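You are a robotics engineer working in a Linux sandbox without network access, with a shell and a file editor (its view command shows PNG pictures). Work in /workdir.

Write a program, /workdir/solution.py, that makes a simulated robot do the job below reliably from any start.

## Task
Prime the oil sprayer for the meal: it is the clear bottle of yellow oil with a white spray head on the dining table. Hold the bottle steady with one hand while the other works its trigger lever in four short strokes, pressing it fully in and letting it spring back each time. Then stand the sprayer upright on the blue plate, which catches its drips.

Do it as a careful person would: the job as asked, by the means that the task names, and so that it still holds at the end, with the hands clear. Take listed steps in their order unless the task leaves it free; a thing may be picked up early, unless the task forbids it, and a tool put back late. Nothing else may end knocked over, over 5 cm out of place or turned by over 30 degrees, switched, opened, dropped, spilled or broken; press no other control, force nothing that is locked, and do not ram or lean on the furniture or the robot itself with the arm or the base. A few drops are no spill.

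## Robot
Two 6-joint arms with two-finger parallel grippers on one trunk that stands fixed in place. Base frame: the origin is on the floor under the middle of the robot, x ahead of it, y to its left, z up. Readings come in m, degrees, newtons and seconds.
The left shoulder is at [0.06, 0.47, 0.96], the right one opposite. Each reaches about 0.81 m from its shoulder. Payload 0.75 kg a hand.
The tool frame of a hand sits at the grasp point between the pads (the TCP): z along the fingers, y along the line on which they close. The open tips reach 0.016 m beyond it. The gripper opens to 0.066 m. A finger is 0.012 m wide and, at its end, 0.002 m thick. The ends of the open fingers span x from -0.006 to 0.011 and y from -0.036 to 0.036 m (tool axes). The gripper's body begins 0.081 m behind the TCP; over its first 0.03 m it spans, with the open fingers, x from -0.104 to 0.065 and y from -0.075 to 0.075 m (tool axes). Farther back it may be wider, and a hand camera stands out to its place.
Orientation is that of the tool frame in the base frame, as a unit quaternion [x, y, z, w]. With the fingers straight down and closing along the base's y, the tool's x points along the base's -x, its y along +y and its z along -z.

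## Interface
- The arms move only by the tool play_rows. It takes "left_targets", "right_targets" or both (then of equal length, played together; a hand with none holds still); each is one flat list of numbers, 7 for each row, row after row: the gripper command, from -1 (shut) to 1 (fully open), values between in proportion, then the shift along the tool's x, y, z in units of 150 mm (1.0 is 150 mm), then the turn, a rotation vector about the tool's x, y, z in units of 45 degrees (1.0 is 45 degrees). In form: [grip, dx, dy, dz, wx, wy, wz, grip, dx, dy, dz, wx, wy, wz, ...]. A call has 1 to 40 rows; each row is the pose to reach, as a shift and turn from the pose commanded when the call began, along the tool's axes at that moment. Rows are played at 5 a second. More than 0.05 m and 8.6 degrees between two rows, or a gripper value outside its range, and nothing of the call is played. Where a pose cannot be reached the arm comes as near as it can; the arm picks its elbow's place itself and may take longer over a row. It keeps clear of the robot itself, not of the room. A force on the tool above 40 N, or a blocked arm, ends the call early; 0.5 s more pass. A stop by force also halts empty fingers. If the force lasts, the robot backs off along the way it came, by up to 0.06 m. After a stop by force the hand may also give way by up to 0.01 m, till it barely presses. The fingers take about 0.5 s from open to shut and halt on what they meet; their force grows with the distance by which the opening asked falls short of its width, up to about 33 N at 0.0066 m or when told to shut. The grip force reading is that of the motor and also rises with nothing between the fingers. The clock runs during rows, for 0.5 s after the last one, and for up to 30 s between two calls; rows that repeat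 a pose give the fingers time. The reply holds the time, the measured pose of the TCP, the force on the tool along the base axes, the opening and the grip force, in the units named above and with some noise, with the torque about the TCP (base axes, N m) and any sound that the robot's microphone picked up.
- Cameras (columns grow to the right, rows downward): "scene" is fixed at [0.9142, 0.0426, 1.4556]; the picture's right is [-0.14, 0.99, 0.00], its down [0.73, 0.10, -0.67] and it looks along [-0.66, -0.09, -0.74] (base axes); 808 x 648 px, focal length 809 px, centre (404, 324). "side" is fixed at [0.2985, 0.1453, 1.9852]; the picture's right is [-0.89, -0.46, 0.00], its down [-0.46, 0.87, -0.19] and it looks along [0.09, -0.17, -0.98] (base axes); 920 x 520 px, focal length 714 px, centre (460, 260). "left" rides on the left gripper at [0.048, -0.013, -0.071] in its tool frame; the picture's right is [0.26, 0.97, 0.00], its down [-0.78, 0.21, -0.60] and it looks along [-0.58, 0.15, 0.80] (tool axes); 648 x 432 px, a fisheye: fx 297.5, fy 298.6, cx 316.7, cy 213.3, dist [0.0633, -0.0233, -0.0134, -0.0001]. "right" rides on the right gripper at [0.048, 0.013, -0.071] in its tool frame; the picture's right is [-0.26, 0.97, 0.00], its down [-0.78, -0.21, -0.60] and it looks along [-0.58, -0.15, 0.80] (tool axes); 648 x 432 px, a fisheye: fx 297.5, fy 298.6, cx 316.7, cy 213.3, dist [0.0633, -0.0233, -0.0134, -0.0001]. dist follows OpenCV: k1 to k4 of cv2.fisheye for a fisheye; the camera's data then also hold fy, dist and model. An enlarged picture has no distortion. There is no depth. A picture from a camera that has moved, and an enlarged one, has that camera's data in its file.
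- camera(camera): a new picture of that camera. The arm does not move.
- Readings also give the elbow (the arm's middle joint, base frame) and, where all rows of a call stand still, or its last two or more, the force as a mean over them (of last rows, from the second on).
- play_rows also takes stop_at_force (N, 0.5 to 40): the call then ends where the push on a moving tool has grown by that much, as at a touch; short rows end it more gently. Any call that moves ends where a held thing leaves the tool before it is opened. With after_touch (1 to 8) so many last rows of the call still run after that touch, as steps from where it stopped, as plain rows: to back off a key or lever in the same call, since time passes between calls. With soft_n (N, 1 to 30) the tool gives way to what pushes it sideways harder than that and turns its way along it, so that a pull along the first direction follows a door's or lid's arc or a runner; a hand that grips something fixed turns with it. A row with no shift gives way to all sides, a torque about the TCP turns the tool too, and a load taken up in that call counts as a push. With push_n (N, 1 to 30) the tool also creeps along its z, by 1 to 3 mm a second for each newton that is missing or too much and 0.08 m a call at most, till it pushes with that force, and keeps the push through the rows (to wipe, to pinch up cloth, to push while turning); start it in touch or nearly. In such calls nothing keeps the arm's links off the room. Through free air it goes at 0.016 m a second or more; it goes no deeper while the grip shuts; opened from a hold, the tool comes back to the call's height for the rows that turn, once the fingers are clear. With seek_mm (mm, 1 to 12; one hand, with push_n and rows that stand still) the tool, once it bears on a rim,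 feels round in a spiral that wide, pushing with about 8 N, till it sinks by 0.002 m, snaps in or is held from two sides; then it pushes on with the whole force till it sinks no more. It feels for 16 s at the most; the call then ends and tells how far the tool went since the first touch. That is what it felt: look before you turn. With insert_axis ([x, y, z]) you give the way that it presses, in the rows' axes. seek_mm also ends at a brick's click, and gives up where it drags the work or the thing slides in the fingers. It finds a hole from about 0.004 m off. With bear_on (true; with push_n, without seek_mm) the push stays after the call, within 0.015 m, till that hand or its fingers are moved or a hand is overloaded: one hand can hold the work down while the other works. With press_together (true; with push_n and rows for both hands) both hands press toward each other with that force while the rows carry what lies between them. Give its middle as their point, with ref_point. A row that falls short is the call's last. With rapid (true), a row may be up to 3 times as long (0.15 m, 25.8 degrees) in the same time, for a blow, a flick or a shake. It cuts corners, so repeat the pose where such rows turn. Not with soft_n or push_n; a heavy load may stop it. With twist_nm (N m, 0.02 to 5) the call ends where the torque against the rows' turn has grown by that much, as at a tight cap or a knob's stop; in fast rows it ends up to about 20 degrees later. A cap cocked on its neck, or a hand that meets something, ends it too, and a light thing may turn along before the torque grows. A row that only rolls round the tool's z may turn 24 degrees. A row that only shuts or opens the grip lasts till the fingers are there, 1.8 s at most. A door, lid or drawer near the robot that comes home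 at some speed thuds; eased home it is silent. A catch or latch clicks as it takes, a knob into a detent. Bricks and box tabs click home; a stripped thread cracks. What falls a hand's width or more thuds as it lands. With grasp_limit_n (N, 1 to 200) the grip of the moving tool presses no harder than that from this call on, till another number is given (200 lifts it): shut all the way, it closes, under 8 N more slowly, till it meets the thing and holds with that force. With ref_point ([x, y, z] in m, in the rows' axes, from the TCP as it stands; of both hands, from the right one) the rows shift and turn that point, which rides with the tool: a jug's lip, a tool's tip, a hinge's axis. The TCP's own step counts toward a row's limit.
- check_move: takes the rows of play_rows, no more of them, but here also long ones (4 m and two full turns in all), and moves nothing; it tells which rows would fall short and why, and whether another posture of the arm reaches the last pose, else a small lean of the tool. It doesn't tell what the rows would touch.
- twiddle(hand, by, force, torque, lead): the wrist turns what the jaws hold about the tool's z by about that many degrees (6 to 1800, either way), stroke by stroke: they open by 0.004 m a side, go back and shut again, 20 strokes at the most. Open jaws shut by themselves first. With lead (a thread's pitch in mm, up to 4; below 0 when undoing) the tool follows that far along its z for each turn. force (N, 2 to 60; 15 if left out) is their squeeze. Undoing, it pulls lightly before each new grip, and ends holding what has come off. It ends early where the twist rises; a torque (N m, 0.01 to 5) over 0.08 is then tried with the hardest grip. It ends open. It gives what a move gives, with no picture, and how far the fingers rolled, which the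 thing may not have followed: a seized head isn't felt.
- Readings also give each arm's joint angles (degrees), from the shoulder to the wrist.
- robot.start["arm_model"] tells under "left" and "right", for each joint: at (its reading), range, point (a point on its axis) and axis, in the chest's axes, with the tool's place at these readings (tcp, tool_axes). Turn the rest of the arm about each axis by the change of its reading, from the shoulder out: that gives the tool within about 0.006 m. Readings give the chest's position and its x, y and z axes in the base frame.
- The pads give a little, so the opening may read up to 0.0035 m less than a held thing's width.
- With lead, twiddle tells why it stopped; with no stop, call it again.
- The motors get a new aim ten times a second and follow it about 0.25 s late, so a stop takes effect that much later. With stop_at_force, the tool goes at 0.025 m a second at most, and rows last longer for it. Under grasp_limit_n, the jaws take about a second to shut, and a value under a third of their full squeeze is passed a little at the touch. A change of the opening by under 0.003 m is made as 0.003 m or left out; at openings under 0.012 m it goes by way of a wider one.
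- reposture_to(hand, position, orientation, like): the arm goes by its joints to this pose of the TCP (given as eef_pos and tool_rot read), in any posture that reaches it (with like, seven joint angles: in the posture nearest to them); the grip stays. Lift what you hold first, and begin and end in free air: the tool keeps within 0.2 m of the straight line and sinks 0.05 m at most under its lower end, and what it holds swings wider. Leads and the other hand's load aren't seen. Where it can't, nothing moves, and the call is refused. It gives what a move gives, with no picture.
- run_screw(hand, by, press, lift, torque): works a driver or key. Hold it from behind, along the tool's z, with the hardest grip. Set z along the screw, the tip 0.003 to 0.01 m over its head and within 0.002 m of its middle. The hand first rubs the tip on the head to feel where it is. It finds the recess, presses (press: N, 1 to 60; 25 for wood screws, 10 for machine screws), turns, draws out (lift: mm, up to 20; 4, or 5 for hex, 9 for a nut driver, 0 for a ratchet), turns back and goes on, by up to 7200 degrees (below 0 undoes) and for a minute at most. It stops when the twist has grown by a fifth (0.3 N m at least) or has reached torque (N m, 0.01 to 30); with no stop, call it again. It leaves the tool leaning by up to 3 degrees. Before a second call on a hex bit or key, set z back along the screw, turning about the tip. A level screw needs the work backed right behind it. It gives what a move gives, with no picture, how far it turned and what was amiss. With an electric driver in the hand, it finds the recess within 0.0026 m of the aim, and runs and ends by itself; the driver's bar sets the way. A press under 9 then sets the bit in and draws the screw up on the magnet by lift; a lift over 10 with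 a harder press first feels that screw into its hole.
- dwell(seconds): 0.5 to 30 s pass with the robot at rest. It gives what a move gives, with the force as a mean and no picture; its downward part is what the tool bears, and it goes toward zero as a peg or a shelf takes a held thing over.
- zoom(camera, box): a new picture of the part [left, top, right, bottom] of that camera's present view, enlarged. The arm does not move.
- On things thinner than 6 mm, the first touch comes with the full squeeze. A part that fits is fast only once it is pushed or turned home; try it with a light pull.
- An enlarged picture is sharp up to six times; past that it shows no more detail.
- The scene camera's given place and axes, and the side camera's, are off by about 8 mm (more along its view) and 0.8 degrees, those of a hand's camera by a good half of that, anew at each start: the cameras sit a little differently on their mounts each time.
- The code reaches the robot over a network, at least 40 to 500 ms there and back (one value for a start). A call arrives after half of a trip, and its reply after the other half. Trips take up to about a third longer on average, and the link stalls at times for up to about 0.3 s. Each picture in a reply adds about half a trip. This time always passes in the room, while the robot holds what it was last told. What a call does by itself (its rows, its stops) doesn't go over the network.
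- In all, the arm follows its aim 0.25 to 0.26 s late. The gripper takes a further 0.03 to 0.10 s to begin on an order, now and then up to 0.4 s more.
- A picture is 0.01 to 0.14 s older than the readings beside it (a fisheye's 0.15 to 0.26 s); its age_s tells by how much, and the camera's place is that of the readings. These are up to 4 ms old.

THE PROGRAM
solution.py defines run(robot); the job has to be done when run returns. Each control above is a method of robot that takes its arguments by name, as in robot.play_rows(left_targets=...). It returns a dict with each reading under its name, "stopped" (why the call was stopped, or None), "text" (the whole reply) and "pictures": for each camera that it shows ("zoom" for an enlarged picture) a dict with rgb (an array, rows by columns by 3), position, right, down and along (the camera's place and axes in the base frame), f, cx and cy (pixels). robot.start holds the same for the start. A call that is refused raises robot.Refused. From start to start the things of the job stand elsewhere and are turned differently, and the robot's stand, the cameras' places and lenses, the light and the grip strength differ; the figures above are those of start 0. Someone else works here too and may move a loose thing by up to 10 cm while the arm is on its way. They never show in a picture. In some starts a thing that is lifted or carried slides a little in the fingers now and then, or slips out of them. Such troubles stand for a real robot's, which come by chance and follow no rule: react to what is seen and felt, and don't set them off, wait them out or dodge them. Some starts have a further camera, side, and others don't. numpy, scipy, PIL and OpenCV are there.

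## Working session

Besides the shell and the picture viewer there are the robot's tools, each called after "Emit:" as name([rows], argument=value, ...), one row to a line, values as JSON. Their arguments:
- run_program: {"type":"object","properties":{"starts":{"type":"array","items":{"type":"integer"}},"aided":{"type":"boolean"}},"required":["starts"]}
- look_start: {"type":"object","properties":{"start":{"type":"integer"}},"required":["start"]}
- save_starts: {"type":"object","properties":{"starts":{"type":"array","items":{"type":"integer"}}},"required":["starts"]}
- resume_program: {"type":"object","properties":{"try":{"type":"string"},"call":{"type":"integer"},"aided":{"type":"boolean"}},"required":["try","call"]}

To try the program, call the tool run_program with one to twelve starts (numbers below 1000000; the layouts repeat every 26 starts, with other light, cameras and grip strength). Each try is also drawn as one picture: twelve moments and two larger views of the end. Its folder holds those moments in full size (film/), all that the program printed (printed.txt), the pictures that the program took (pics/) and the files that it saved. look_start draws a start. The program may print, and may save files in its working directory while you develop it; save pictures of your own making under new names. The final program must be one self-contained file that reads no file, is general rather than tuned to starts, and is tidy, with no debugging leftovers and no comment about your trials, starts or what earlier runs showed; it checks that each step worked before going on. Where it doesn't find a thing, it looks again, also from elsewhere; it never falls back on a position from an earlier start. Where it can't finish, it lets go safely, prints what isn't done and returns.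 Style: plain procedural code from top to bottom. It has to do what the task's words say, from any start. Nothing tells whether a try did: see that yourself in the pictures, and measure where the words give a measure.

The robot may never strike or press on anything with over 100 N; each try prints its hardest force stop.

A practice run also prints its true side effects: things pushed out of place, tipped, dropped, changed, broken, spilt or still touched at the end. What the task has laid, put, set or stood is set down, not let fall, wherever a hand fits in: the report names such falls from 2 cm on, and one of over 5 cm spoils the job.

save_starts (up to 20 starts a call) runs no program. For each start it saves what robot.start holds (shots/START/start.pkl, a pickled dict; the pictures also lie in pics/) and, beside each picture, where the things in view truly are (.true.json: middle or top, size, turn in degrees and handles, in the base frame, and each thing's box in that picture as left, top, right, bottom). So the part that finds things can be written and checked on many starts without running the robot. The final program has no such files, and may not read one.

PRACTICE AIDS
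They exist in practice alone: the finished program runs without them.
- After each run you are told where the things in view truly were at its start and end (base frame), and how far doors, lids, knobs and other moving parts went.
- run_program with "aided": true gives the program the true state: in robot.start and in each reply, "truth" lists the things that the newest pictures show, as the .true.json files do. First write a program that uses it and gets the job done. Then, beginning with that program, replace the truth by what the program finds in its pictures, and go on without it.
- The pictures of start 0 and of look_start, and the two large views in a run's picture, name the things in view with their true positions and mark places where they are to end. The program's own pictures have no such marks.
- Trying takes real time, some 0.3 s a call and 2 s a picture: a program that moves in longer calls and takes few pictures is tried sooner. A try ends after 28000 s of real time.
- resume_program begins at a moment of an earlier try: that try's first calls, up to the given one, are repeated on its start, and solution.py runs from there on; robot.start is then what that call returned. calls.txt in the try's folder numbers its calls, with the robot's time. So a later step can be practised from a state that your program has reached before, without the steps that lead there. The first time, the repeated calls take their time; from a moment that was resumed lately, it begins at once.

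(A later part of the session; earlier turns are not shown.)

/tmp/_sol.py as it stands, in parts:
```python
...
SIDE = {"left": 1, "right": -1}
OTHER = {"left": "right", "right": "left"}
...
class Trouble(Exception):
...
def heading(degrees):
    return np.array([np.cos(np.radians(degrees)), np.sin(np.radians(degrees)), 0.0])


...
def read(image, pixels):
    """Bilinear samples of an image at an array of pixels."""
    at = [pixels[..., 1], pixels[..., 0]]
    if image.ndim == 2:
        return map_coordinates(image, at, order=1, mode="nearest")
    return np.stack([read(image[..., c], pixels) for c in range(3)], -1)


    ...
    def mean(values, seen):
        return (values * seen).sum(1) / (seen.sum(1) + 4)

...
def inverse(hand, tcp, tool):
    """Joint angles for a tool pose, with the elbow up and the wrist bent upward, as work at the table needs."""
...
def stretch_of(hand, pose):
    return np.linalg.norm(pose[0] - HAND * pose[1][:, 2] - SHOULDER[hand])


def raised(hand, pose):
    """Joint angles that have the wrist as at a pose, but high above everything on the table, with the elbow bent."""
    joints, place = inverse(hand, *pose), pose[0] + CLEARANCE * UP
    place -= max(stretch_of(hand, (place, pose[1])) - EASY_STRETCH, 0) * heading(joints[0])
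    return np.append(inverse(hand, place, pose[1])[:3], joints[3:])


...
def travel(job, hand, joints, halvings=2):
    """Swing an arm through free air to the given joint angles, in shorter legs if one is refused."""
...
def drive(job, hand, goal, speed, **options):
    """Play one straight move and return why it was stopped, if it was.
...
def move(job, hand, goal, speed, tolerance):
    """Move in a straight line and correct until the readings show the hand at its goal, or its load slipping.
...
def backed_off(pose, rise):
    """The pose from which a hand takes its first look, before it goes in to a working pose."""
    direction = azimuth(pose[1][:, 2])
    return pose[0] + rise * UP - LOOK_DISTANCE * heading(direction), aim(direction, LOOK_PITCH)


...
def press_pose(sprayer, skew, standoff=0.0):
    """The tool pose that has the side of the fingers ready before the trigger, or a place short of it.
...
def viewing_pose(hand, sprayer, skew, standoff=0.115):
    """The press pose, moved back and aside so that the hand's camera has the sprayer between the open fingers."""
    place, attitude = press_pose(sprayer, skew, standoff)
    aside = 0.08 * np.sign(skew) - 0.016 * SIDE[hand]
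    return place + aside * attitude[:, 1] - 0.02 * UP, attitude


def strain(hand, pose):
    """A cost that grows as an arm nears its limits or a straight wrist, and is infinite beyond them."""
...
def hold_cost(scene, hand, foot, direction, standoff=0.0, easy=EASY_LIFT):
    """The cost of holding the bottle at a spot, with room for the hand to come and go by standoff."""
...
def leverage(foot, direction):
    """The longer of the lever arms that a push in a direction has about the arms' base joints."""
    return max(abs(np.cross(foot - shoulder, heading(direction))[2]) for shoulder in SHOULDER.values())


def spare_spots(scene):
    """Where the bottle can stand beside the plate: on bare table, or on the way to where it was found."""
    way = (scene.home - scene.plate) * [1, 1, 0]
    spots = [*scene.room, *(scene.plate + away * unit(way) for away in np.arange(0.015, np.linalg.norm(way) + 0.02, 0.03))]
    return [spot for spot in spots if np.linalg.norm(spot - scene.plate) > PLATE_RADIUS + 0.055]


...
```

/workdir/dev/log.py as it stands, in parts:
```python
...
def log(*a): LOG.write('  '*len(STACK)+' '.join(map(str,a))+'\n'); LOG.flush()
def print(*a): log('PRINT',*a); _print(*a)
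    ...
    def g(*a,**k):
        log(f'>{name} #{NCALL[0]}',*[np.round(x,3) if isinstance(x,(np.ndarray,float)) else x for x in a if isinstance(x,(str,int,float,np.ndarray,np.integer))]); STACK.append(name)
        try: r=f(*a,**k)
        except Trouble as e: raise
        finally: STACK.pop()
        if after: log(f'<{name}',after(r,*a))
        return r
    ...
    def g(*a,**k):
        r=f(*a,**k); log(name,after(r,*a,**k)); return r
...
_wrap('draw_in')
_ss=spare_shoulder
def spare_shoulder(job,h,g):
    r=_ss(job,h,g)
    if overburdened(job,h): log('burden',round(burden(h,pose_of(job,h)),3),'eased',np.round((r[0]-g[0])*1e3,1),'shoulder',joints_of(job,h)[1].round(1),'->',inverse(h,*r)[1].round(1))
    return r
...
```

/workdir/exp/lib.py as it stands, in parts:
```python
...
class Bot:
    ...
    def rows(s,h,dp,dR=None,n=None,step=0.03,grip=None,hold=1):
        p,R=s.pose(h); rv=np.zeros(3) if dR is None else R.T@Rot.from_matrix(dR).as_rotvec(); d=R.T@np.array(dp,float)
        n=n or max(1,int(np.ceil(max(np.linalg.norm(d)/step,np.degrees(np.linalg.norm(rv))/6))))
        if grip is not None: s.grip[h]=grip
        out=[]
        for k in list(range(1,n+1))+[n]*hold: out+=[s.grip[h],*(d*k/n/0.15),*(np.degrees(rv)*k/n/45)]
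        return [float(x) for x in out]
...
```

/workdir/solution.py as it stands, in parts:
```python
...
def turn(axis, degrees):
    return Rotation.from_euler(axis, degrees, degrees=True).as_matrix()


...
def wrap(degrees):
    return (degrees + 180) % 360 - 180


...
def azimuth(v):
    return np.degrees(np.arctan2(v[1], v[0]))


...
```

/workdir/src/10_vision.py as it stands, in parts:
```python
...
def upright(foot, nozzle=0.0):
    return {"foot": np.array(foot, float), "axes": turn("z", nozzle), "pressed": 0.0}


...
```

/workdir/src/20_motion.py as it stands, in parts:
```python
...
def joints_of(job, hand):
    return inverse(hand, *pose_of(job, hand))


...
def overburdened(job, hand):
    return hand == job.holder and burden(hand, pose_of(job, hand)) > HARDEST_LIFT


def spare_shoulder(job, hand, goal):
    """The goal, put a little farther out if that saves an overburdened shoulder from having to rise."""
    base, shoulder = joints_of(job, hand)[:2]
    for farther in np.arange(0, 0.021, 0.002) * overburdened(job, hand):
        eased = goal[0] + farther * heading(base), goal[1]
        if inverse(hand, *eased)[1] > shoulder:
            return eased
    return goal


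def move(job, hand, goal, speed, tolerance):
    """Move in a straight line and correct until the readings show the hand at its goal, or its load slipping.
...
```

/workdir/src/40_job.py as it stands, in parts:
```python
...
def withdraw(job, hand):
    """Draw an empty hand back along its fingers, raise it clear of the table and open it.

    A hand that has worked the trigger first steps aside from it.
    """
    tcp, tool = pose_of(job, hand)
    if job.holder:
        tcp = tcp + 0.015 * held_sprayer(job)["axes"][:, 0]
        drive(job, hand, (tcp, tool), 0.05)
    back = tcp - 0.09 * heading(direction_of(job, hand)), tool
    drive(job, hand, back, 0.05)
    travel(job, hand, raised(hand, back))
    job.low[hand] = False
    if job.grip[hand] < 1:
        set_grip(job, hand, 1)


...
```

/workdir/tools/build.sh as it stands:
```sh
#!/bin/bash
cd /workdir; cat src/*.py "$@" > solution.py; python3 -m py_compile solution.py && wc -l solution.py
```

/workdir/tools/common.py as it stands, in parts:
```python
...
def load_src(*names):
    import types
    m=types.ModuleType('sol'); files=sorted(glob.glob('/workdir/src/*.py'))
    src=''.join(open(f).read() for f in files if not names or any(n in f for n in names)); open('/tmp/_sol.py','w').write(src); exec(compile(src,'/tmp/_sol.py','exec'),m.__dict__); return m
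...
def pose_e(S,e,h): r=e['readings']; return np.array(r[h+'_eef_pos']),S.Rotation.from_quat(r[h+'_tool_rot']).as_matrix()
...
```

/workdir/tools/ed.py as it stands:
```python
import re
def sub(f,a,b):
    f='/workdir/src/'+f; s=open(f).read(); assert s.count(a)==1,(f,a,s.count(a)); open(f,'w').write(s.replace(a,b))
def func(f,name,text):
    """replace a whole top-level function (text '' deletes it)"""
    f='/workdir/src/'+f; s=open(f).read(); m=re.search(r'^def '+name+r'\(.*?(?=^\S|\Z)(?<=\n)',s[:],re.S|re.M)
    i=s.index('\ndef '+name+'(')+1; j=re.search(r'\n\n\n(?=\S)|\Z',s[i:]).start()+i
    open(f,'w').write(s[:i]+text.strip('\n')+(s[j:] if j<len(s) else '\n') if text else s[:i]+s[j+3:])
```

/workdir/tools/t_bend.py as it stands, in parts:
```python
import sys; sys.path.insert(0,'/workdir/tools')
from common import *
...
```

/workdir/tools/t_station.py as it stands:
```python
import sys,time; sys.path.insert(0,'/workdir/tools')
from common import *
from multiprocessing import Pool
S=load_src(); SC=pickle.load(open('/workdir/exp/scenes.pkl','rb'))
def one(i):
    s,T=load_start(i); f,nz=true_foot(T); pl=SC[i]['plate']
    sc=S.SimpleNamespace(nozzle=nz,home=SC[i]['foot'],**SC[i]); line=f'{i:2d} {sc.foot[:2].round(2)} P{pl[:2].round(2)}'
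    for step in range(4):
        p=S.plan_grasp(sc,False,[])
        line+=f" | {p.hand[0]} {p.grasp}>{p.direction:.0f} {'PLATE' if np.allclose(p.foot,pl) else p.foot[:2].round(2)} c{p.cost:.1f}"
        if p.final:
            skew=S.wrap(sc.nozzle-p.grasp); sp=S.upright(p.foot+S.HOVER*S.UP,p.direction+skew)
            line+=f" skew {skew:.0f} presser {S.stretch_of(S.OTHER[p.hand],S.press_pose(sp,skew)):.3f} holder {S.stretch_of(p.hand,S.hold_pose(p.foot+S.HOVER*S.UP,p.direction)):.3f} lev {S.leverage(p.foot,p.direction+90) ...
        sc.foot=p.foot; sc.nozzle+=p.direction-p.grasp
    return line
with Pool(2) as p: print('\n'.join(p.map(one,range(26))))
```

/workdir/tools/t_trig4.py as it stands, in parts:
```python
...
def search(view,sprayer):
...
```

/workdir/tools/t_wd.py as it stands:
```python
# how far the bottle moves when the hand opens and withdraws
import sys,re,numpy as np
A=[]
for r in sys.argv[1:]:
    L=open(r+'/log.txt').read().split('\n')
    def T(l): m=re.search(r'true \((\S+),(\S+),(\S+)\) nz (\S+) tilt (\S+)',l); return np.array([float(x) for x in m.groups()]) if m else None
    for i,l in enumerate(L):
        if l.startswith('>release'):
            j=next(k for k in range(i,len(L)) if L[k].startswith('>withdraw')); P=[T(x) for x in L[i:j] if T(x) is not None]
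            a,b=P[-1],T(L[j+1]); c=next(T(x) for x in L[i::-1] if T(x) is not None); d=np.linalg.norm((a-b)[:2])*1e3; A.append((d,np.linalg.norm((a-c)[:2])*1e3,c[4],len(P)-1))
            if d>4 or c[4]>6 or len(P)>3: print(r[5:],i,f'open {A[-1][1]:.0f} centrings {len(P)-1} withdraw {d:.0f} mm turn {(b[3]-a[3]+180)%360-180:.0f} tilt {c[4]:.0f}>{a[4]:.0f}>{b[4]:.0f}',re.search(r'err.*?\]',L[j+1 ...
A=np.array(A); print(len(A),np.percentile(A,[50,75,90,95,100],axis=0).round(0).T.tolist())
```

```bash
cd /workdir; python - <<'EOF'
import sys; sys.path.insert(0,'/workdir/tools')
from ed import *
sub('40_job.py','''    drive(job, hand, back, 0.05)
    travel(job, hand, raised(hand, back))''','''    move(job, hand, back, 0.05, 0.015)
    travel(job, hand, raised(hand, back))''')
EOF
sed -i 's/a,b=P\[-1\],T(L\[j+1\]);/j+=L[j+1].strip().startswith("REACH"); a,b=P[-1],T(L[j+1]);/' tools/t_wd.py
cat tools/sk.py; python tools/sk.py runs/036_* runs/038_* runs/039_* runs/040_* | cut -c1-260
```

```text
# one line per run: true peak of each stroke (push), stops, troubles
import sys,re
for r in sys.argv[1:]:
    out=[]; peak=None; tilt=0
    for l in open(f'{r}/log.txt'):
        l=l.strip()
        m=re.match(r'trigger_angle (\S+) .*\] (?:nozzle \S+ )?\[true .* tilt (\S+) trig (\S+)\] \[(\d+)\] push (\S+)',l) or re.match(r'trigger_angle (\S+) .*()()\[(\d+)\] push (\S+)',l)
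        if l.startswith('>stroke'): peak=[0,0,0]; out.append(peak)
        if m:
            t=float(m[3]) if m[3] not in('','None') else float(m[1])
            if peak is not None and t>=peak[0]: peak[:]=t,float(m[1]),float(m[5])
            if m[2] not in ('','None'): tilt=max(tilt,float(m[2]))
        if l.startswith('>prime'): out.append('|'); peak=None
        if l.startswith('STOPPED'): out.append('SLIP' if 'left the tool' in l else 'STOP')
        if l.startswith('PRINT Start'): out.append('<'+' '.join(l.split()[3:])[:34]+'>')
    print(r.split('/')[-1],f'tilt{tilt:.0f}',' '.join(o if isinstance(o,str) else f'{o[0]:.1f}@{o[2]:.0f}' for o in out))
036_start0 tilt4 | 20.0@21 20.0@21 20.0@21 2.6@21 STOP 20.0@21
036_start1 tilt5 SLIP <a move of the right hand was stopp> | 20.0@22 20.0@22 20.0@24 20.0@22
036_start13 tilt7 | 20.0@19 20.0@19 20.0@19 20.0@19
036_start14 tilt6 | 20.0@14 20.0@12 20.0@12 20.0@14
036_start16 tilt16 <the bottle sits badly between the > | 20.0@8 <the bottle has slid in the fingers> SLIP <a move of the right hand was stopp> | 20.0@8 20.0@8 20.0@8
036_start18 tilt10 SLIP <a move of the right hand was stopp> | 20.0@8 20.0@10 20.0@10 20.0@10
036_start19 tilt3 | 20.0@12 20.0@14 20.0@12 20.0@12
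036_start20 tilt6 <the bottle has slid in the fingers> <the bottle has slid in the fingers> <the bottle has slid in the fingers> <the bottle has slid in the fingers> | 20.0@18 20.0@16 20.0@16 20.0@16 STOP <a move of the left hand was stoppe> STOP
036_start21 tilt5 | 20.0@10 19.7@8 20.0@8 19.3@8
036_start22 tilt6 | 20.0@18 20.0@16 20.0@16 20.0@16
036_start8 tilt7 <the bottle has slid in the fingers> <the bottle has slid in the fingers> | 20.0@19 20.0@17 20.0@17 20.0@17
036_start9 tilt6 | <the trigger has not sprung back> | 20.0@20 20.0@18 20.0@18 20.0@18 <the trigger has not sprung back>
038_start29 tilt5 | 20.0@8 19.6@8 20.0@8 20.0@8
038_start30 tilt2 | 20.0@16 20.0@16 20.0@16 20.0@16
038_start31 tilt4 SLIP <a move of the right hand was stopp> | -0.0@8 <the trigger has not sprung back> | 20.0@16 20.0@16 20.0@16 <the bottle has slid in the fingers>
038_start32 tilt4 <the bottle has slid in the fingers> SLIP SLIP <a move of the left hand was stoppe> SLIP <a move of the left hand was stoppe> | 20.0@14 20.0@14 20.0@14 20.0@14
038_start33 tilt5 | 20.0@14 20.0@14 20.0@14 20.0@14
038_start36 tilt7 | 19.4@12 20.0@12 20.0@12 20.0@12
038_start37 tilt11 | 20.0@18 20.0@16 20.0@16 <the bottle has slid in the fingers> | <the free hand does not find the tr> STOP <the trigger does not point to the > <the bottle has slid in the fingers> <the trigger does not point to the > <the trigger does not p
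038_start38 tilt6 | 20.0@10 20.0@12 20.0@12 <the left arm finds no way: it foun> | 20.0@8
038_start41 tilt10 | 20.0@8 20.0@8 19.9@8 20.0@10
038_start43 tilt7 | 20.0@23 STOP 20.0@27 2.6@25 STOP 3.5@25 STOP 20.0@27 STOP 20.0@29 STOP 20.0@30 <the trigger does not go fully in> STOP STOP SLIP <a move of the left hand was stoppe> <the sprayer is not where it was> <the sprayer is not where it was> <the s
038_start49 tilt4 | 20.0@19 20.0@19 20.0@19 20.0@19
038_start50 tilt7 | 20.0@22 20.0@22 20.0@22 20.0@22
039_start31 tilt4 <the bottle has slid in the fingers> | 20.0@18 20.0@16 20.0@16 20.0@16
039_start37 tilt15 | 20.0@18 20.0@16 20.0@16 <the bottle has slid in the fingers> | 20.0@17
039_start43 tilt5 | 20.0@18 20.0@16 20.0@16 20.0@16 STOP <a move of the right hand was stopp>
039_start51 tilt10 <the trigger does not point to the > | 20.0@8 20.0@8 20.0@8 20.0@8
039_start52 tilt4 | 20.0@16 20.0@16 20.0@16 20.0@16
039_start53 tilt4 | 20.0@16 20.0@16 20.0@18 20.0@16
039_start54 tilt8 | 20.0@16 20.0@14 20.0@14 20.0@14
039_start61 tilt8 | 19.7@19 20.0@17 20.0@17 20.0@17
039_start65 tilt4 | 20.0@18 20.0@16 20.0@16 20.0@16
039_start66 tilt13 | 19.6@29 20.0@25 <the bottle has slid in the fingers> | 20.0@18 20.0@18
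039_start68 tilt7 | 20.0@14 20.0@14 20.0@14 20.0@14
039_start72 tilt4 | 20.0@14 20.0@14 20.0@14 20.0@14
040_start51 tilt10 <the trigger does not point to the > | 20.0@8 20.0@8 20.0@8 20.0@8
040_start55 tilt7 | 20.0@19 20.0@19 20.0@19 20.0@19
040_start56 tilt2 | 20.0@18 20.0@18 20.0@18 2.5@18 STOP 20.0@18
040_start57 tilt5 <the bottle has slid in the fingers> SLIP <a move of the right hand was stopp> SLIP <a move of the right hand was stopp> | 20.0@23 20.0@23 20.0@23 20.0@23
040_start58 tilt3 | 20.0@16 20.0@14 20.0@14 20.0@14 STOP <a move of the left hand was stoppe>
040_start59 tilt10 SLIP <a move of the right hand was stopp> | 20.0@14 20.0@14 20.0@14 20.0@14
040_start60 tilt8 SLIP <a move of the right hand was stopp> <the bottle has slid in the fingers> | 20.0@12 20.0@10 20.0@10 20.0@10
040_start62 tilt6 <the bottle has slid in the fingers> | 20.0@14 20.0@14 20.0@14 20.0@14
040_start63 tilt3 SLIP <a move of the right hand was stopp> | 20.0@10 20.0@8 19.8@8 20.0@8
040_start64 tilt2 | 20.0@14 20.0@14 20.0@14 20.0@14
040_start67 tilt7 <the bottle has slid in the fingers> <the bottle has slid in the fingers> | 20.0@14 20.0@14 20.0@14 20.0@14
040_start68 tilt9 | 20.0@12 20.0@12 20.0@12 20.0@12
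```

```bash
cd /workdir; for r in 040_start56 036_start0 038_start43; do echo == $r; grep -B4 -A12 -m2 'STOPPED' runs/$r/log.txt | cut -c1-330 | grep -v '^left_\|^right_\|^t:' ; done | head -90
```

```text
== 040_start56
  trigger_angle -2.133730984632203 grip point in tool [-3.  -0.3 -1.2] axis [-55.3  -2.2 -15. ] nozzle 89.2 [true (0.497,-0.113,0.791) nz 171 tilt 1 trig -0.0] [29] push 18.5 F [15.0, 4.0] o0.0574 
  drive l [ 0.401 -0.107  0.967] F[ 4 -4  1] o0.0 err [-0.7 -0.8  1.8] [-0.1 -0.3 -0.3] t136.5 [true (0.498,-0.113,0.791) nz 171 tilt 1 trig -0.0]
  travel l [ 0.4   -0.107  0.966] F[-12  12  -1] o0.0 err [-0.4  0.6 -1.4] q[44.2, 52.4, 0.0, 56.9, -89.7, -61.9, 65.1] t137.6
  >stroke #71 left 1.0
    STOPPED play_rows stopped in row 4 (left hand): the force on the tool passed its limit at 40 N (the readings are from after the stop); the commanded pose is now the measured one | t: 139.6
    trigger_angle 3.566928558756192 grip point in tool [-3.1 -0.4 -1.3] axis [-55.2  -2.4 -15.3] nozzle 91.3 [true (0.507,-0.121,0.792) nz 169 tilt 2 trig 2.5] [30] push 18.5 F [2.0, 6.0] o0.0575 
  trigger_angle -2.189813529344668 grip point in tool [-3.1 -0.4 -1.3] axis [-55.   -2.4 -15.7] nozzle 89.7 [true (0.491,-0.106,0.789) nz 172 tilt 1 trig -0.0] [31] push 18.5 F [13.0, 2.0] o0.0574 
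  drive l [ 0.393 -0.1    0.953] F[ 3 -3 -2] o0.0 err [ -1.5   1.5 -10.2] [ 1.   0.6 -0.3] t147.1 [true (0.491,-0.106,0.789) nz 172 tilt 1 trig -0.0]
  drive l [ 0.394 -0.1    0.958] F[ 17 -15  -4] o0.0 err [-0.9  0.6 -5.2] [ 0.5  0.4 -0.2] t149.2 [true (0.490,-0.104,0.789) nz 173 tilt 1 trig -0.0]
== 036_start0
  drive l [ 0.397 -0.107  0.965] F[ 15 -14  -2] o0.0 err [-1.4 -1.2 -3. ] [-0.  0.  0.] t113.0 [true (0.486,-0.114,0.786) nz 171 tilt 3 trig -0.0]
  drive l [ 0.396 -0.106  0.968] F[ 5 -6 -2] o0.0 err [-2.9 -0.6 -0.2] [ 0.  -0.  -0.4] t114.8 [true (0.486,-0.114,0.786) nz 171 tilt 3 trig -0.0]
  travel l [ 0.396 -0.106  0.968] F[-11  10   0] o0.0 err [-0.1  0.1 -0.3] q[44.4, 51.6, 0.0, 59.2, -87.4, -62.0, 63.4] t115.6
  >stroke #72 left 1.0
    STOPPED play_rows stopped in row 4 (left hand): the force on the tool passed its limit at 40 N (the readings are from after the stop); the commanded pose is now the measured one | t: 117.5
    trigger_angle 3.442791983927708 grip point in tool [-3.2 -0.6 -2.9] axis [-54.5  -3.6 -17.2] nozzle 88.2 [true (0.496,-0.120,0.788) nz 169 tilt 4 trig 2.6] [29] push 21.4 F [7.0, 6.0] o0.0575 
  trigger_angle 1.5051223319162819 grip point in tool [-3.3 -0.6 -2.8] axis [-54.4  -3.6 -17.6] nozzle 88.3 [true (0.479,-0.109,0.784) nz 172 tilt 3 trig -0.0] [30] push 21.4 F [1.0, 6.0] o0.0575 
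  drive l [ 0.394 -0.101  0.956] F[ 6 -6 -4] o0.0 err [ 2.5  2.6 -9.2] [0.6 0.7 0.1] t122.8 [true (0.478,-0.109,0.783) nz 172 tilt 3 trig -0.0]
  drive l [ 0.392 -0.103  0.965] F[-9  8 -1] o0.0 err [ 0.3  0.5 -0.5] [0.2 0.2 0.1] t124.7 [true (0.478,-0.109,0.782) nz 172 tilt 3 trig -0.0]
== 038_start43
    trigger_angle 17.6691693991352 grip point in tool [ 7.8  0.2 -3. ] axis [-55.4   1.4 -14.5] nozzle -87.7 [true (0.509,0.044,0.762) nz 6 tilt 5 trig 19.8] [26] push 16.8 F [10.0, 12.0] o0.0563 
    trigger_angle 18.281503794136185 grip point in tool [ 7.5  0.2 -3. ] axis [-55.4   1.9 -14.5] nozzle -87.9 [true (0.509,0.044,0.761) nz 6 tilt 5 trig 20.0] [27] push 18.8 F [10.0, 27.0] o0.0565 
    trigger_angle 18.282204760642035 grip point in tool [ 7.3  0.2 -3.1] axis [-55.4   2.5 -14.4] nozzle -88.1 [true (0.508,0.044,0.761) nz 7 tilt 6 trig 20.0] [28] push 20.8 F [17.0, 28.0] o0.0567 
    trigger_angle 18.50809022982347 grip point in tool [ 7.1  0.1 -3.1] axis [-55.4   2.8 -14.3] nozzle -88.2 [true (0.508,0.044,0.761) nz 6 tilt 6 trig 20.0] [29] push 22.8 F [33.0, 14.0] o0.0567 
    STOPPED play_rows stopped in row 4 (right hand): the force on the tool passed its limit at 40 N (the readings are from after the stop); the commanded pose is now the measured one | t: 110.6
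    trigger_angle 0.9793535607472321 grip point in tool [ 6.9  0.1 -3.2] axis [-55.4   3.3 -14.2] nozzle -90.2 [true (0.500,0.049,0.758) nz 8 tilt 7 trig 0.6] [30] push 24.8 F [5.0, 4.0] o0.0567 
  trigger_angle 0.25904491236938987 grip point in tool [ 6.8  0.1 -3. ] axis [-55.4   3.2 -14.4] nozzle -89.1 [true (0.517,0.036,0.761) nz 5 tilt 5 trig -0.0] [31] push 24.8 F [1.0, 14.0] o0.0567 
  drive l [0.6   0.029 0.942] F[14 -6 -1] o0.0 err [ 0.3 -2.7 -0.2] [ 0.  -0.3  0.3] t117.0 [true (0.517,0.036,0.761) nz 5 tilt 5 trig -0.0]
  travel l [0.6   0.029 0.941] F[-1  1  0] o0.0 err [-0.2  0.  -0.4] q[26.0, 56.3, 0.0, 55.1, -83.3, -53.9, 72.3] t117.9
--
  drive l [0.601 0.026 0.936] F[-10   4  -1] o0.0 err [-0.4 -0.6 -4.6] [ 0.3 -0.1  0.1] t130.4 [true (0.519,0.034,0.759) nz 4 tilt 5 trig -0.0]
  drive l [0.6   0.026 0.939] F[-5  1 -2] o0.0 err [-1.3 -0.1 -1.1] [-0.1  0.3 -0.4] t132.3 [true (0.519,0.034,0.759) nz 4 tilt 5 trig -0.0]
  travel l [0.6   0.026 0.939] F[-4  2  0] o0.0 err [-0.1 -0.1  0. ] q[26.0, 57.5, 0.0, 53.2, -84.0, -54.4, 73.8] t133.1
  >stroke #77 left -1.0
    STOPPED play_rows stopped in row 4 (right hand): the force on the tool passed its limit at 40 N (the readings are from after the stop); the commanded pose is now the measured one | t: 134.8
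    trigger_angle 7.069475412812069 grip point in tool [ 6.2  0.1 -3.2] axis [-55.2   4.6 -14.7] nozzle -89.6 [true (0.506,0.043,0.755) nz 7 tilt 6 trig 2.6] [35] push 24.8 F [12.0, 18.0] o0.0571 
  trigger_angle -0.681148961854576 grip point in tool [ 6.3  0.1 -3.2] axis [-54.8   4.2 -16.1] nozzle -89.7 [true (0.524,0.031,0.760) nz 3 tilt 4 trig -0.0] [36] push 24.8 F [15.0, 6.0] o0.0571 
  drive l [0.605 0.019 0.939] F[-13   6   1] o0.0 err [-1.4 -3.1 -0.6] [-0.2  0.2  0.1] t141.4 [true (0.524,0.031,0.760) nz 3 tilt 4 trig -0.0]
  drive l [0.606 0.021 0.941] F[-6  3  2] o0.0 err [-0.5 -1.5  1.2] [ 0.1 -0.2 -0.1] t143.3 [true (0.524,0.031,0.759) nz 3 tilt 4 trig -0.0]
```

```bash
cd /workdir; for r in 040_start58 039_start43 036_start20; do echo == $r; grep -B5 -A14 -m1 'STOPPED' runs/$r/log.txt | cut -c1-300 | grep -v '^left_\|^right_\|^t:' ; done | head -70
```

```text
== 040_start58
  drive l [ 0.507 -0.046  0.901] F[-15  11  -2] o0.0583 err [-0.3  0.8 -2.1] [ 0.4  0.2 -0.1] t229.4 [true (0.494,-0.056,0.777) nz -175 tilt 2 trig -0.0]
  burden 2.214 eased [ 1.6 -1.2  0. ] shoulder 57.4 -> 57.8
  fit [55] foot [ 0.5073 -0.0491  0.7912] lean [-0.4  1.8] nz -174.5 q [0.68, 0.41, 1.26]
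  hold grip point in tool [-2.1  0.  -0.7] axis [-54.    1.4 -19.2] nozzle -80.6 z0.786 [true (0.494,-0.056,0.777) nz -175 tilt 2 trig -0.0]
  burden 2.214 eased [0. 0. 0.] shoulder 57.4 -> 51.6
  STOPPED play_rows stopped in row 4 (left hand): the force on the tool passed its limit at 40 N (the readings are from after the stop); the commanded pose is now the measured one | t: 231.7
  drive l [ 0.506 -0.019  0.877] F[-18  12   2] o0.0583 err [ -5.4 -17.3 -33. ] [2.  2.4 0.1] t231.7 [true (0.493,-0.028,0.752) nz -175 tilt 5 trig -0.0]
PRINT Starting again: a move of the left hand was stopped: stopped in row 4 (left hand): the force on the tool passed its limit at 40 N (the readings are from after the stop); the commanded pose is now the measured one
>straighten #134
  fit [56] foot [ 0.5022 -0.0192  0.7674] lean [1.9 0.5] nz -174.3 q [0.68, 0.42, 1.19]
  hold grip point in tool [-2.1  0.1 -1.1] axis [-53.7   1.3 -20. ] nozzle -80.6 z0.762 [true (0.493,-0.029,0.750) nz -175 tilt 5 trig -0.0]
>set_down #135
== 039_start43
  drive r [0.535 0.04  0.902] F[ 9  6 -5] o0.0567 err [ 2.8 -0.2  3.3] [ 0.3 -0.5 -0.1] t145.2 [true (0.522,0.045,0.772) nz 6 tilt 3 trig -0.0]
  burden 2.276 eased [1.7 1.1 0. ] shoulder 64.6 -> 65.0
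  fit [35] foot [0.53   0.037  0.7879] lean [ 2.6 -0.5] nz 4.6 q [0.7, 0.7, 1.29]
  hold grip point in tool [ 3.1  0.4 -2.9] axis [-55.1   3.5 -15.2] nozzle -89.7 z0.791 [true (0.522,0.045,0.772) nz 6 tilt 3 trig -0.0]
  burden 2.276 eased [0. 0. 0.] shoulder 64.6 -> 54.3
  STOPPED play_rows stopped in row 4 (right hand): the force on the tool passed its limit at 40 N (the readings are from after the stop); the commanded pose is now the measured one | t: 147.3
  drive r [0.532 0.038 0.886] F[-28 -17   2] o0.0567 err [  0.5 -11.8 -13.3] [-1.2  0.6 15. ] t147.3 [true (0.519,0.043,0.755) nz 4 tilt 5 trig -0.0]
PRINT Starting again: a move of the right hand was stopped: stopped in row 4 (right hand): the force on the tool passed its limit at 40 N (the readings are from after the stop); the commanded pose is now the measured one
>straighten #86
  fit [36] foot [0.524  0.033  0.7717] lean [4. 1.] nz 2.9 q [0.67, 0.65, 1.22]
  hold grip point in tool [ 3.1  0.4 -2.7] axis [-55.2   3.5 -15. ] nozzle -89.7 z0.775 [true (0.519,0.043,0.754) nz 4 tilt 5 trig -0.0]
>set_down #87
== 036_start20
  drive l [ 0.52  -0.054  0.891] F[-10   8  -3] o0.0573 err [-1.1  1.6 -3. ] [0.5 0.6 0.3] t492.6 [true (0.514,-0.055,0.778) nz 178 tilt 3 trig -0.0]
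  burden 2.25 eased [0. 0. 0.] shoulder 59.8 -> 60.1
  fit [120] foot [ 0.5183 -0.0492  0.7814] lean [ 0.9 -1.6] nz 179.1 q [0.71, 0.4, 1.08]
  hold grip point in tool [-2.1  0.3 -2.1] axis [-55.6   2.4 -13.6] nozzle -91.2 z0.785 [true (0.514,-0.055,0.779) nz 178 tilt 3 trig -0.0]
  burden 2.25 eased [0. 0. 0.] shoulder 59.8 -> 53.7
  STOPPED play_rows stopped in row 6 (left hand): the force on the tool passed its limit at 40 N (the readings are from after the stop); the commanded pose is now the measured one | t: 495.6
  drive l [ 0.526 -0.048  0.869] F[-17  13   1] o0.0573 err [-35.4 -14.5 -25.1] [  0.9   2.1 -15.7] t495.6 [true (0.521,-0.050,0.755) nz -177 tilt 5 trig -0.0]
PRINT Starting again: a move of the left hand was stopped: stopped in row 6 (left hand): the force on the tool passed its limit at 40 N (the readings are from after the stop); the commanded pose is now the measured one
>carry #262 [ 0.538 -0.022  0.75 ] -70
  burden 2.242 eased [13.  -9.4  0. ] shoulder 59.7 -> 59.8
  drive l [ 0.537 -0.055  0.891] F[11 -7 -4] o0.0573 err [ 1.1 -0.1 -2.8] [ 0.3 -0.2 -0.3] t498.1 [true (0.531,-0.057,0.779) nz -177 tilt 3 trig -0.0]
  burden 2.279 eased [ 3.2 -2.3  0. ] shoulder 60.5 -> 60.9
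```

```bash
cd /workdir; cat > tools/t_force.py <<'EOF'
# presser's radial force reading before a stroke against the one at full push
import sys,re; sys.path.insert(0,'/workdir/tools')
from common import *
S=load_src(); A=[]
for r in sys.argv[1:]:
    D=pickle.load(open(r+'/data.pkl','rb')); L=open(r+'/log.txt').read().split('\n')
    for i,l in enumerate(L):
        if l.strip().startswith('>stroke') and L[i-1].strip().startswith('travel'):
            h=l.split()[2]; F0=np.array(re.search(r'F\[(.*?)\]',L[i-1])[1].split(),float)
            k=next(k for k in range(i,len(L)) if 'trigger_angle' in L[k] or k==len(L)-1); m=re.search(r'\[(\d+)\] push (\S+)',L[k])
            if not m: continue
            stop=any('STOPPED' in x for x in L[i:k]); e=D[int(m[1])]; P=pose_e(S,e,h); q=S.inverse(h,*P); u=S.heading(q[0]); o=S.OTHER[h]
            F=np.array(e['readings'][h+'_force']); G=np.array(e['readings'][o+'_force'])
            A.append((S.stretch_of(h,P),float(m[2]),F0@u,F@u,np.linalg.norm(F),S.stretch_of(o,pose_e(S,e,o)),np.linalg.norm(G),stop,P[0][0]))
A=np.array(A); np.save('/tmp/F.npy',A); print(len(A))
for lo,hi in((0,.52),(.52,.55),(.55,.565),(.565,.6)):
    a=A[(A[:,0]>lo)&(A[:,0]<=hi)&(A[:,7]==0)]
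    print(lo,hi,len(a),'pre sd',a[:,2].std().round(1),'mean',a[:,2].mean().round(1),'at push sd',a[:,3].std().round(1),'mean',a[:,3].mean().round(1),'corr',np.corrcoef(a[:,2],a[:,3])[0,1].round(2),'|F| max',np.sort(a[:,4])[-4:].round())
print(A[A[:,7]==1].round(3))
EOF
python tools/t_force.py runs/036_* runs/038_* runs/039_* runs/040_*
```

```text
197
0 0.52 74 pre sd 3.3 mean -4.8 at push sd 11.1 mean -7.7 corr 0.27 |F| max [24. 25. 27. 29.]
0.52 0.55 55 pre sd 4.0 mean -5.7 at push sd 10.9 mean -9.2 corr 0.14 |F| max [26. 27. 28. 35.]
0.55 0.565 27 pre sd 7.9 mean -7.0 at push sd 13.1 mean -11.7 corr 0.19 |F| max [31. 32. 32. 36.]
0.565 0.6 37 pre sd 9.5 mean -7.6 at push sd 15.8 mean -6.3 corr -0.34 |F| max [31. 31. 32. 37.]
[[  0.554  21.4   -14.852   6.423   7.001   0.436   5.744   1.      0.436]
 [  0.566  24.8    -4.469 -11.066  12.068   0.57   18.03    1.      0.567]
 [  0.572  24.8   -10.266  -3.049   5.121   0.57   18.285   1.      0.574]
 [  0.56   18.5   -16.969  -2.063   2.311   0.429   5.784   1.      0.437]]
```

```bash
cd /workdir; cat > tools/t_force2.py <<'EOF'
import sys,re; sys.path.insert(0,'/workdir/tools')
from common import *
S=load_src(); A=[]
for n,r in enumerate(sys.argv[1:]):
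    D=pickle.load(open(r+'/data.pkl','rb')); L=open(r+'/log.txt').read().split('\n'); rows=[]
    for i,l in enumerate(L):
        if l.strip().startswith('>stroke') and L[i-1].strip().startswith('travel'):
            h=l.split()[2]; F0=np.array(re.search(r'F\[(.*?)\]',L[i-1])[1].split(),float); seq=[]
            for k in range(i+1,len(L)):
                if 'STOPPED' in L[k]: seq.append('STOP'); break
                if not L[k].startswith('    trigger_angle') : 
                    if L[k].startswith('    '): continue
                    break
                m=re.search(r'\[(\d+)\] push (\S+)',L[k]); e=D[int(m[1])]; P=pose_e(S,e,h); u=S.heading(S.inverse(h,*P)[0]); o=S.OTHER[h]; Q=pose_e(S,e,o); v=S.heading(S.inverse(o,*Q)[0])
                F=np.array(e['readings'][h+'_force']); G=np.array(e['readings'][o+'_force']); w=np.cross(S.UP,u); x=np.cross(S.UP,v)
                seq.append(f"{float(m[2]):.0f}:({F@u:.0f},{F@w:.0f})/({G@v:.0f},{G@x:.0f})"); st=S.stretch_of(h,P),S.stretch_of(o,Q)
            rows.append(f"  pre {F0@u:.0f} "+' '.join(seq[-2:]))
    if rows and max(st)>.55: print(r[5:],np.round(st,3),' |'.join(rows))
EOF
python tools/t_force2.py runs/036_* runs/038_* runs/039_* runs/040_* | cut -c1-420
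```

```text
036_start16 [0.588 0.437]   pre -7 8:(-23,-3)/(7,-9) |  pre -11 8:(-7,-2)/(14,-11) |  pre -14 8:(-0,-3)/(12,-11) |  pre 1 8:(-11,-2)/(10,-14)
036_start20 [0.459 0.571]   pre -5 16:(-17,9)/(-0,10) 18:(-4,9)/(24,12) |  pre -4 16:(-18,6)/(16,11) |  pre -6 16:(-11,7)/(15,10) |  pre -5 16:(-20,7)/(15,9)
036_start9 [0.554 0.429]   pre -5 18:(-20,10)/(3,12) 20:(-12,10)/(19,14) |  pre -2 18:(-7,9)/(13,11) |  pre 9 18:(-26,8)/(19,11) |  pre -12 18:(-35,7)/(9,11)
038_start29 [0.557 0.42 ]   pre -9 8:(-9,-4)/(4,-6) |  pre -8 8:(-11,-4)/(7,-4) |  pre -9 8:(-20,-4)/(9,-3) |  pre -16 8:(-5,-3)/(6,-5)
038_start30 [0.562 0.432]   pre -14 14:(-24,-8)/(5,-9) 16:(-13,-9)/(13,-10) |  pre -13 16:(-31,-8)/(16,-9) |  pre -17 16:(-12,-7)/(14,-10) |  pre 14 16:(-10,-8)/(19,-11)
038_start32 [0.415 0.555]   pre -2 12:(-8,8)/(3,6) 14:(-14,9)/(2,7) |  pre -5 14:(-12,8)/(6,6) |  pre -7 14:(-9,6)/(26,8) |  pre -1 14:(-14,7)/(15,6)
038_start38 [0.559 0.413]   pre -1 8:(-2,-5)/(2,-4) 10:(-1,-4)/(5,-5) |  pre -8 10:(-3,-5)/(13,-6) 12:(-7,-6)/(13,-7) |  pre -1 12:(-10,-5)/(7,-8) |  pre -8 8:(3,-2)/(11,-7)
038_start41 [0.58  0.502]   pre 11 8:(-37,-4)/(9,-3) |  pre -13 8:(22,-4)/(5,-4) |  pre -11 8:(22,-5)/(2,-3) 10:(-28,-5)/(19,-3) |  pre 11 10:(-11,-5)/(5,-5)
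038_start43 [0.592 0.571]   pre -2 23:(30,13)/(3,13) STOP |  pre -1 25:(-4,15)/(-2,15) 27:(19,17)/(-16,18) |  pre -4 STOP |  pre -10 STOP |  pre -6 27:(30,17)/(4,18) STOP |  pre -16 29:(26,17)/(-30,20) STOP |  pre -16 30:(25,18)/(-8,20)
039_start43 [0.556 0.573]   pre 6 16:(-1,8)/(10,9) 18:(20,11)/(0,10) |  pre -6 16:(29,9)/(-21,10) |  pre 3 16:(-4,8)/(-23,11) |  pre -8 16:(-10,9)/(2,11)
039_start52 [0.555 0.442]   pre -6 14:(-13,-8)/(9,-7) 16:(-21,-8)/(7,-8) |  pre -7 16:(-26,-7)/(12,-8) |  pre -15 16:(-27,-8)/(17,-8) |  pre -2 16:(-14,-7)/(10,-10)
039_start61 [0.575 0.452]   pre -1 17:(32,11)/(-7,10) 19:(19,12)/(-15,9) |  pre -7 17:(13,10)/(-11,10) |  pre -7 17:(-5,9)/(-16,9) |  pre -10 17:(10,8)/(-11,11)
039_start66 [0.573 0.474]   pre -5 27:(27,18)/(-24,17) 29:(28,19)/(-28,18) |  pre -5 25:(14,14)/(-19,13) |  pre 8 16:(23,-9)/(-16,-12) 18:(-6,-9)/(-14,-12) |  pre -17 18:(-6,-9)/(-18,-11)
039_start68 [0.582 0.301]   pre 5 12:(-14,-7)/(13,-17) 14:(-11,-6)/(14,-15) |  pre -18 14:(-12,-5)/(12,-17) |  pre -2 14:(-24,-6)/(8,-16) |  pre -19 14:(4,-6)/(11,-19)
040_start55 [0.573 0.435]   pre -15 17:(-20,-10)/(20,-13) 19:(-24,-11)/(15,-14) |  pre -16 19:(-0,-9)/(18,-12) |  pre -14 19:(7,-7)/(17,-14) |  pre 4 19:(-22,-9)/(18,-13)
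040_start58 [0.417 0.56 ]   pre -1 14:(-11,9)/(-5,7) 16:(-18,10)/(19,10) |  pre -6 14:(-3,9)/(22,6) |  pre -2 14:(-6,7)/(-4,6) |  pre -6 14:(-18,7)/(16,8)
040_start64 [0.571 0.387]   pre -6 12:(-8,-7)/(12,-10) 14:(-33,-10)/(11,-8) |  pre 8 14:(-24,-6)/(15,-10) |  pre -12 14:(-11,-8)/(14,-10) |  pre -19 14:(2,-6)/(13,-9)
040_start67 [0.582 0.455]   pre -15 12:(-20,-8)/(3,-6) 14:(-23,-8)/(10,-9) |  pre -9 14:(-1,-7)/(17,-9) |  pre -21 14:(-30,-6)/(5,-8) |  pre 1 14:(-0,-7)/(9,-8)
040_start68 [0.587 0.293]   pre 2 10:(8,-5)/(11,-14) 12:(-36,-7)/(11,-17) |  pre 0 12:(-6,-6)/(13,-16) |  pre -3 12:(-17,-5)/(5,-18) |  pre -26 12:(-26,-5)/(8,-18)
```

```bash
cd /workdir; export OMP_NUM_THREADS=1 OPENBLAS_NUM_THREADS=1; grep -n -A22 '^def search_room' src/10_vision.py; cat > tools/t_brk.py <<'EOF'
import sys; sys.path.insert(0,'/workdir/tools')
from common import *
S=load_src(); SC=pickle.load(open('/workdir/exp/scenes.pkl','rb'))
i,hand,skew=int(sys.argv[1]),sys.argv[2],int(sys.argv[3])
sc=S.SimpleNamespace(nozzle=0,home=SC[i]['foot'],**SC[i]); R=[]
for foot in (sc.plate,*S.spare_spots(sc)):
    best=None
    for d in -S.SIDE[hand]*np.arange(50,131,2.5):
        sp=S.upright(foot+S.HOVER*S.UP,d+skew); P=S.press_pose(sp,skew),S.backed_off(S.viewing_pose(S.OTHER[hand],sp,skew,0),-0.01)
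        c=[S.hold_cost(sc,hand,foot,d,easy=S.HARDEST_LIFT),5*np.linalg.norm(foot-sc.plate),(max(S.leverage(foot,d+90)-.44,0)/.04)**2,max(S.strain(S.OTHER[hand],p) for p in P)]
        if best is None or sum(c)<best[0]: best=sum(c),foot[:2].round(2),d,np.round(c,2),round(S.stretch_of(S.OTHER[hand],P[0]),3),round(S.leverage(foot,d+90),3)
    R.append(best)
for r in sorted(R,key=lambda r:r[0])[:10]: print(*r)
print(np.array(sc.room)[:,:2].round(2).tolist())
EOF
python tools/t_brk.py 4 right 90; python tools/t_station.py
```

```text
504:def search_room(views, foot, plate):
505-    """Spots near the plate that have nothing but it, the sprayer and the table's reddish wood all round them.
506-
507-    The table's legs are of that wood too, so no spot lies much nearer to the robot than those two things.
508-    """
509-    spots = plate + grid(span(0.25, 0.025), span(0.25, 0.025), [0])
510-    spots = spots[(np.linalg.norm(spots - plate, axis=1) < 0.26) & (spots[:, 0] > min(foot[0], plate[0]) - 0.03)]
511-    points = spots[:, None] + [r * heading(a) for r in (0.04, 0.08) for a in range(0, 360, 15)]
512-    bare = np.any([(read(view["wood"], project(view, points)) > 0.5) & in_sight(view, points) for view in views], axis=0)
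513-    bare |= (np.linalg.norm(points - foot, axis=2) < 0.05) | (np.linalg.norm(points - plate, axis=2) < PLATE_RADIUS + 0.02)
514-    return spots[bare.mean(1) > 0.96]
5.687833124554209 [ 0.5  -0.11] 82.5 [0.   0.88 3.87 0.93] 0.558 0.519
10.763041666101644 [ 0.52 -0.11] 87.5 [0.   0.88 9.03 0.86] 0.567 0.56
11.827537623513967 [ 0.5  -0.14] 85.0 [0.   1.01 9.83 0.99] 0.571 0.565
12.355582049793666 [ 0.55 -0.1 ] 90.0 [ 0.09  0.82 10.46  0.98] 0.571 0.569
20.527740857773985 [0.52 0.06] 85.0 [ 9.46  0.   10.96  0.11] 0.47 0.572
29.972266188812636 [ 0.5  -0.16] 92.5 [ 0.    1.13 27.44  1.4 ] 0.579 0.65
48.384735018744685 [ 0.55 -0.13] 105.0 [ 1.85  0.97 44.16  1.39] 0.579 0.706
inf [ 0.5  -0.19] 50.0 [0.   1.26 2.23  inf] 0.696 0.5
inf [ 0.52 -0.19] 50.0 [0.   1.25 3.59  inf] 0.715 0.516
inf [ 0.52 -0.16] 50.0 [0.   1.12 5.64  inf] 0.698 0.535
[[0.5, -0.19], [0.5, -0.16], [0.5, -0.14], [0.5, -0.11], [0.5, -0.09], [0.5, -0.06], [0.5, -0.04], [0.5, -0.01], [0.5, 0.01], [0.5, 0.04], [0.5, 0.06], [0.5, 0.09], [0.52, -0.19], [0.52, -0.16], [0.52, -0.11], [0.52, -0.09], [0.52, -0.06], [0.52, -0.01], [0.52, 0.01], [0.52, 0.04], [0.52, 0.06], [0.52, 0.09], [0.55, -0.19], [0.55, -0.16], [0.55, -0.14], [0.55, -0.04], [0.55, 0.01], [0.55, 0.04], [0.55, 0.06], [0.55, 0.09], [0.57, -0.19], [0.57, -0.14]]
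 0 [ 0.5  -0.11] P[0.52 0.08] | r 55>80 [ 0.5 -0.1] c3.7 skew 90 presser 0.552 holder 0.443 lev 0.48
 1 [ 0.35 -0.21] P[0.55 0.03] | r 130>-25 [ 0.4  -0.12] c7.4 | r 110>75 [ 0.43 -0.1 ] c1.8 skew 90 presser 0.514 holder 0.367 lev 0.45
 2 [ 0.61 -0.21] P[0.54 0.04] | r -20>92 [0.52 0.02] c5.5 skew -89 presser 0.579 holder 0.557 lev 0.47
 3 [ 0.64 -0.18] P[0.5  0.07] | r 0>78 [ 0.47 -0.1 ] c3.2 skew 89 presser 0.544 holder 0.409 lev 0.47
 4 [ 0.55 -0.13] P[0.52 0.06] | r 30>82 [ 0.5  -0.11] c6.1 skew 88 presser 0.557 holder 0.446 lev 0.52
 5 [ 0.64 -0.17] P[0.52 0.12] | r 0>65 [ 0.49 -0.05] c10.0 | l -55>-95 [ 0.49 -0.05] c6.9 skew 92 presser 0.532 holder 0.558 lev 0.48
 6 [ 0.54 -0.04] P[0.49 0.12] | r 75>82 [ 0.46 -0.05] c3.6 skew 96 presser 0.494 holder 0.441 lev 0.47
 7 [ 0.56 -0.11] P[0.51 0.09] | r -15>90 [ 0.49 -0.16] c6.2 | r -25>80 [ 0.49 -0.09] c2.9 skew 88 presser 0.537 holder 0.438 lev 0.47
 8 [ 0.61 -0.13] P[0.51 0.12] | r 45>82 [ 0.49 -0.06] c4.6 skew 88 presser 0.513 holder 0.458 lev 0.47
 9 [ 0.45 -0.06] P[0.47 0.11] | r 70>15 [ 0.45 -0.05] c4.5 | l -35>-78 PLATE c1.7 skew -88 presser 0.543 holder 0.403 lev 0.48
10 [ 0.54 -0.19] P[ 0.48 -0.02] | r -45>88 PLATE c2.5 skew 83 presser 0.465 holder 0.484 lev 0.47
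11 [ 0.51 -0.17] P[0.46 0.06] | r 0>-15 [ 0.46 -0.16] c3.6 | r 85>98 [0.45 0.05] c0.9 skew -89 presser 0.484 holder 0.527 lev 0.47
12 [ 0.59 -0.17] P[0.51 0.06] | r -15>15 [ 0.59 -0.17] c7.2 | r -15>95 [0.5  0.04] c4.5 skew 90 presser 0.438 holder 0.559 lev 0.47
13 [ 0.54 -0.02] P[0.51 0.25] | r 20>20 [ 0.51 -0.  ] c4.4 | l -30>-80 [0.48 0.07] c1.8 skew -88 presser 0.525 holder 0.441 lev 0.46
14 [ 0.61 -0.17] P[0.48 0.03] | r 30>92 [0.47 0.01] c1.0 skew -92 presser 0.534 holder 0.505 lev 0.47
15 [ 0.54 -0.17] P[0.56 0.08] | r -20>85 [ 0.54 -0.17] c12.3 | r -20>82 [ 0.51 -0.09] c9.3 skew 90 presser 0.557 holder 0.467 lev 0.50
16 [ 0.33 -0.17] P[ 0.51 -0.07] | r 120>55 [ 0.58 -0.27] c5.1 | r 0>80 PLATE c1.5 skew 92 presser 0.545 holder 0.461 lev 0.47
17 [ 0.54 -0.14] P[0.53 0.09] | r 85>-20 [ 0.54 -0.14] c8.8 | r 85>85 [ 0.53 -0.08] c5.8 skew 91 presser 0.558 holder 0.499 lev 0.51
18 [ 0.45 -0.11] P[0.46 0.17] | r 5>5 [0.45 0.  ] c4.3 | l -5>-90 [0.45 0.  ] c1.7 skew 91 presser 0.539 holder 0.477 lev 0.47
19 [ 0.32 -0.17] P[ 0.54 -0.03] | r 125>115 [ 0.41 -0.2 ] c5.9 | r -35>85 [ 0.52 -0.04] c1.6 skew 88 presser 0.524 holder 0.506 lev 0.47
20 [ 0.35 -0.13] P[ 0.54 -0.02] | l -55>-65 [0.61 0.13] c4.8 | l -5>-105 [ 0.39 -0.09] c1.8 skew -92 presser 0.307 holder 0.535 lev 0.46
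21 [ 0.67 -0.13] P[ 0.5  -0.01] | r 35>15 [ 0.58 -0.16] c10.6 | r 60>88 [ 0.49 -0.02] c0.8 skew 92 presser 0.484 holder 0.493 lev 0.47
22 [ 0.53 -0.06] P[0.49 0.22] | r -5>90 [ 0.49 -0.  ] c4.9 | l -80>-88 [0.49 0.02] c1.8 skew -92 presser 0.488 holder 0.495 lev 0.47
23 [ 0.3  -0.19] P[0.52 0.02] | r 135>105 [ 0.39 -0.08] c5.5 | l -50>-102 [ 0.39 -0.08] c1.5 skew 91 presser 0.404 holder 0.519 lev 0.47
24 [ 0.52 -0.14] P[0.51 0.07] | r -5>80 [ 0.48 -0.11] c3.9 skew 90 presser 0.549 holder 0.426 lev 0.49
25 [ 0.52 -0.05] P[0.51 0.13] | r 60>82 [ 0.48 -0.05] c6.1 skew 88 presser 0.504 holder 0.459 lev 0.47
```

```bash
cd /workdir; python - <<'EOF'
import sys; sys.path.insert(0,'/workdir/tools')
from ed import *
func('20_motion.py','spare_shoulder','''
def spare_shoulder(job, hand, goal):
    """The goal, turned about the upright if that saves an overburdened shoulder from having to rise."""
    base, shoulder = joints_of(job, hand)[:2]
    outward = np.sign(wrap(azimuth(goal[1][:, 2]) - base))
    for angle in np.arange(0, 45, 0.5) * overburdened(job, hand):
        eased = goal[0], turn("z", outward * angle) @ goal[1]
        if inverse(hand, *eased)[1] > shoulder:
            return eased
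    return goal
''')
s=open('/workdir/dev/log.py').read()
s=s.replace("np.round((r[0]-g[0])*1e3,1),'shoulder'","round(wrap(azimuth(r[1][:,2])-azimuth(g[1][:,2])),1),'shoulder'")
open('/workdir/dev/log.py','w').write(s)
EOF
tools/build.sh dev/log.py; python -m pyflakes solution.py 2>/dev/null | head
```

```text
1496 solution.py
```

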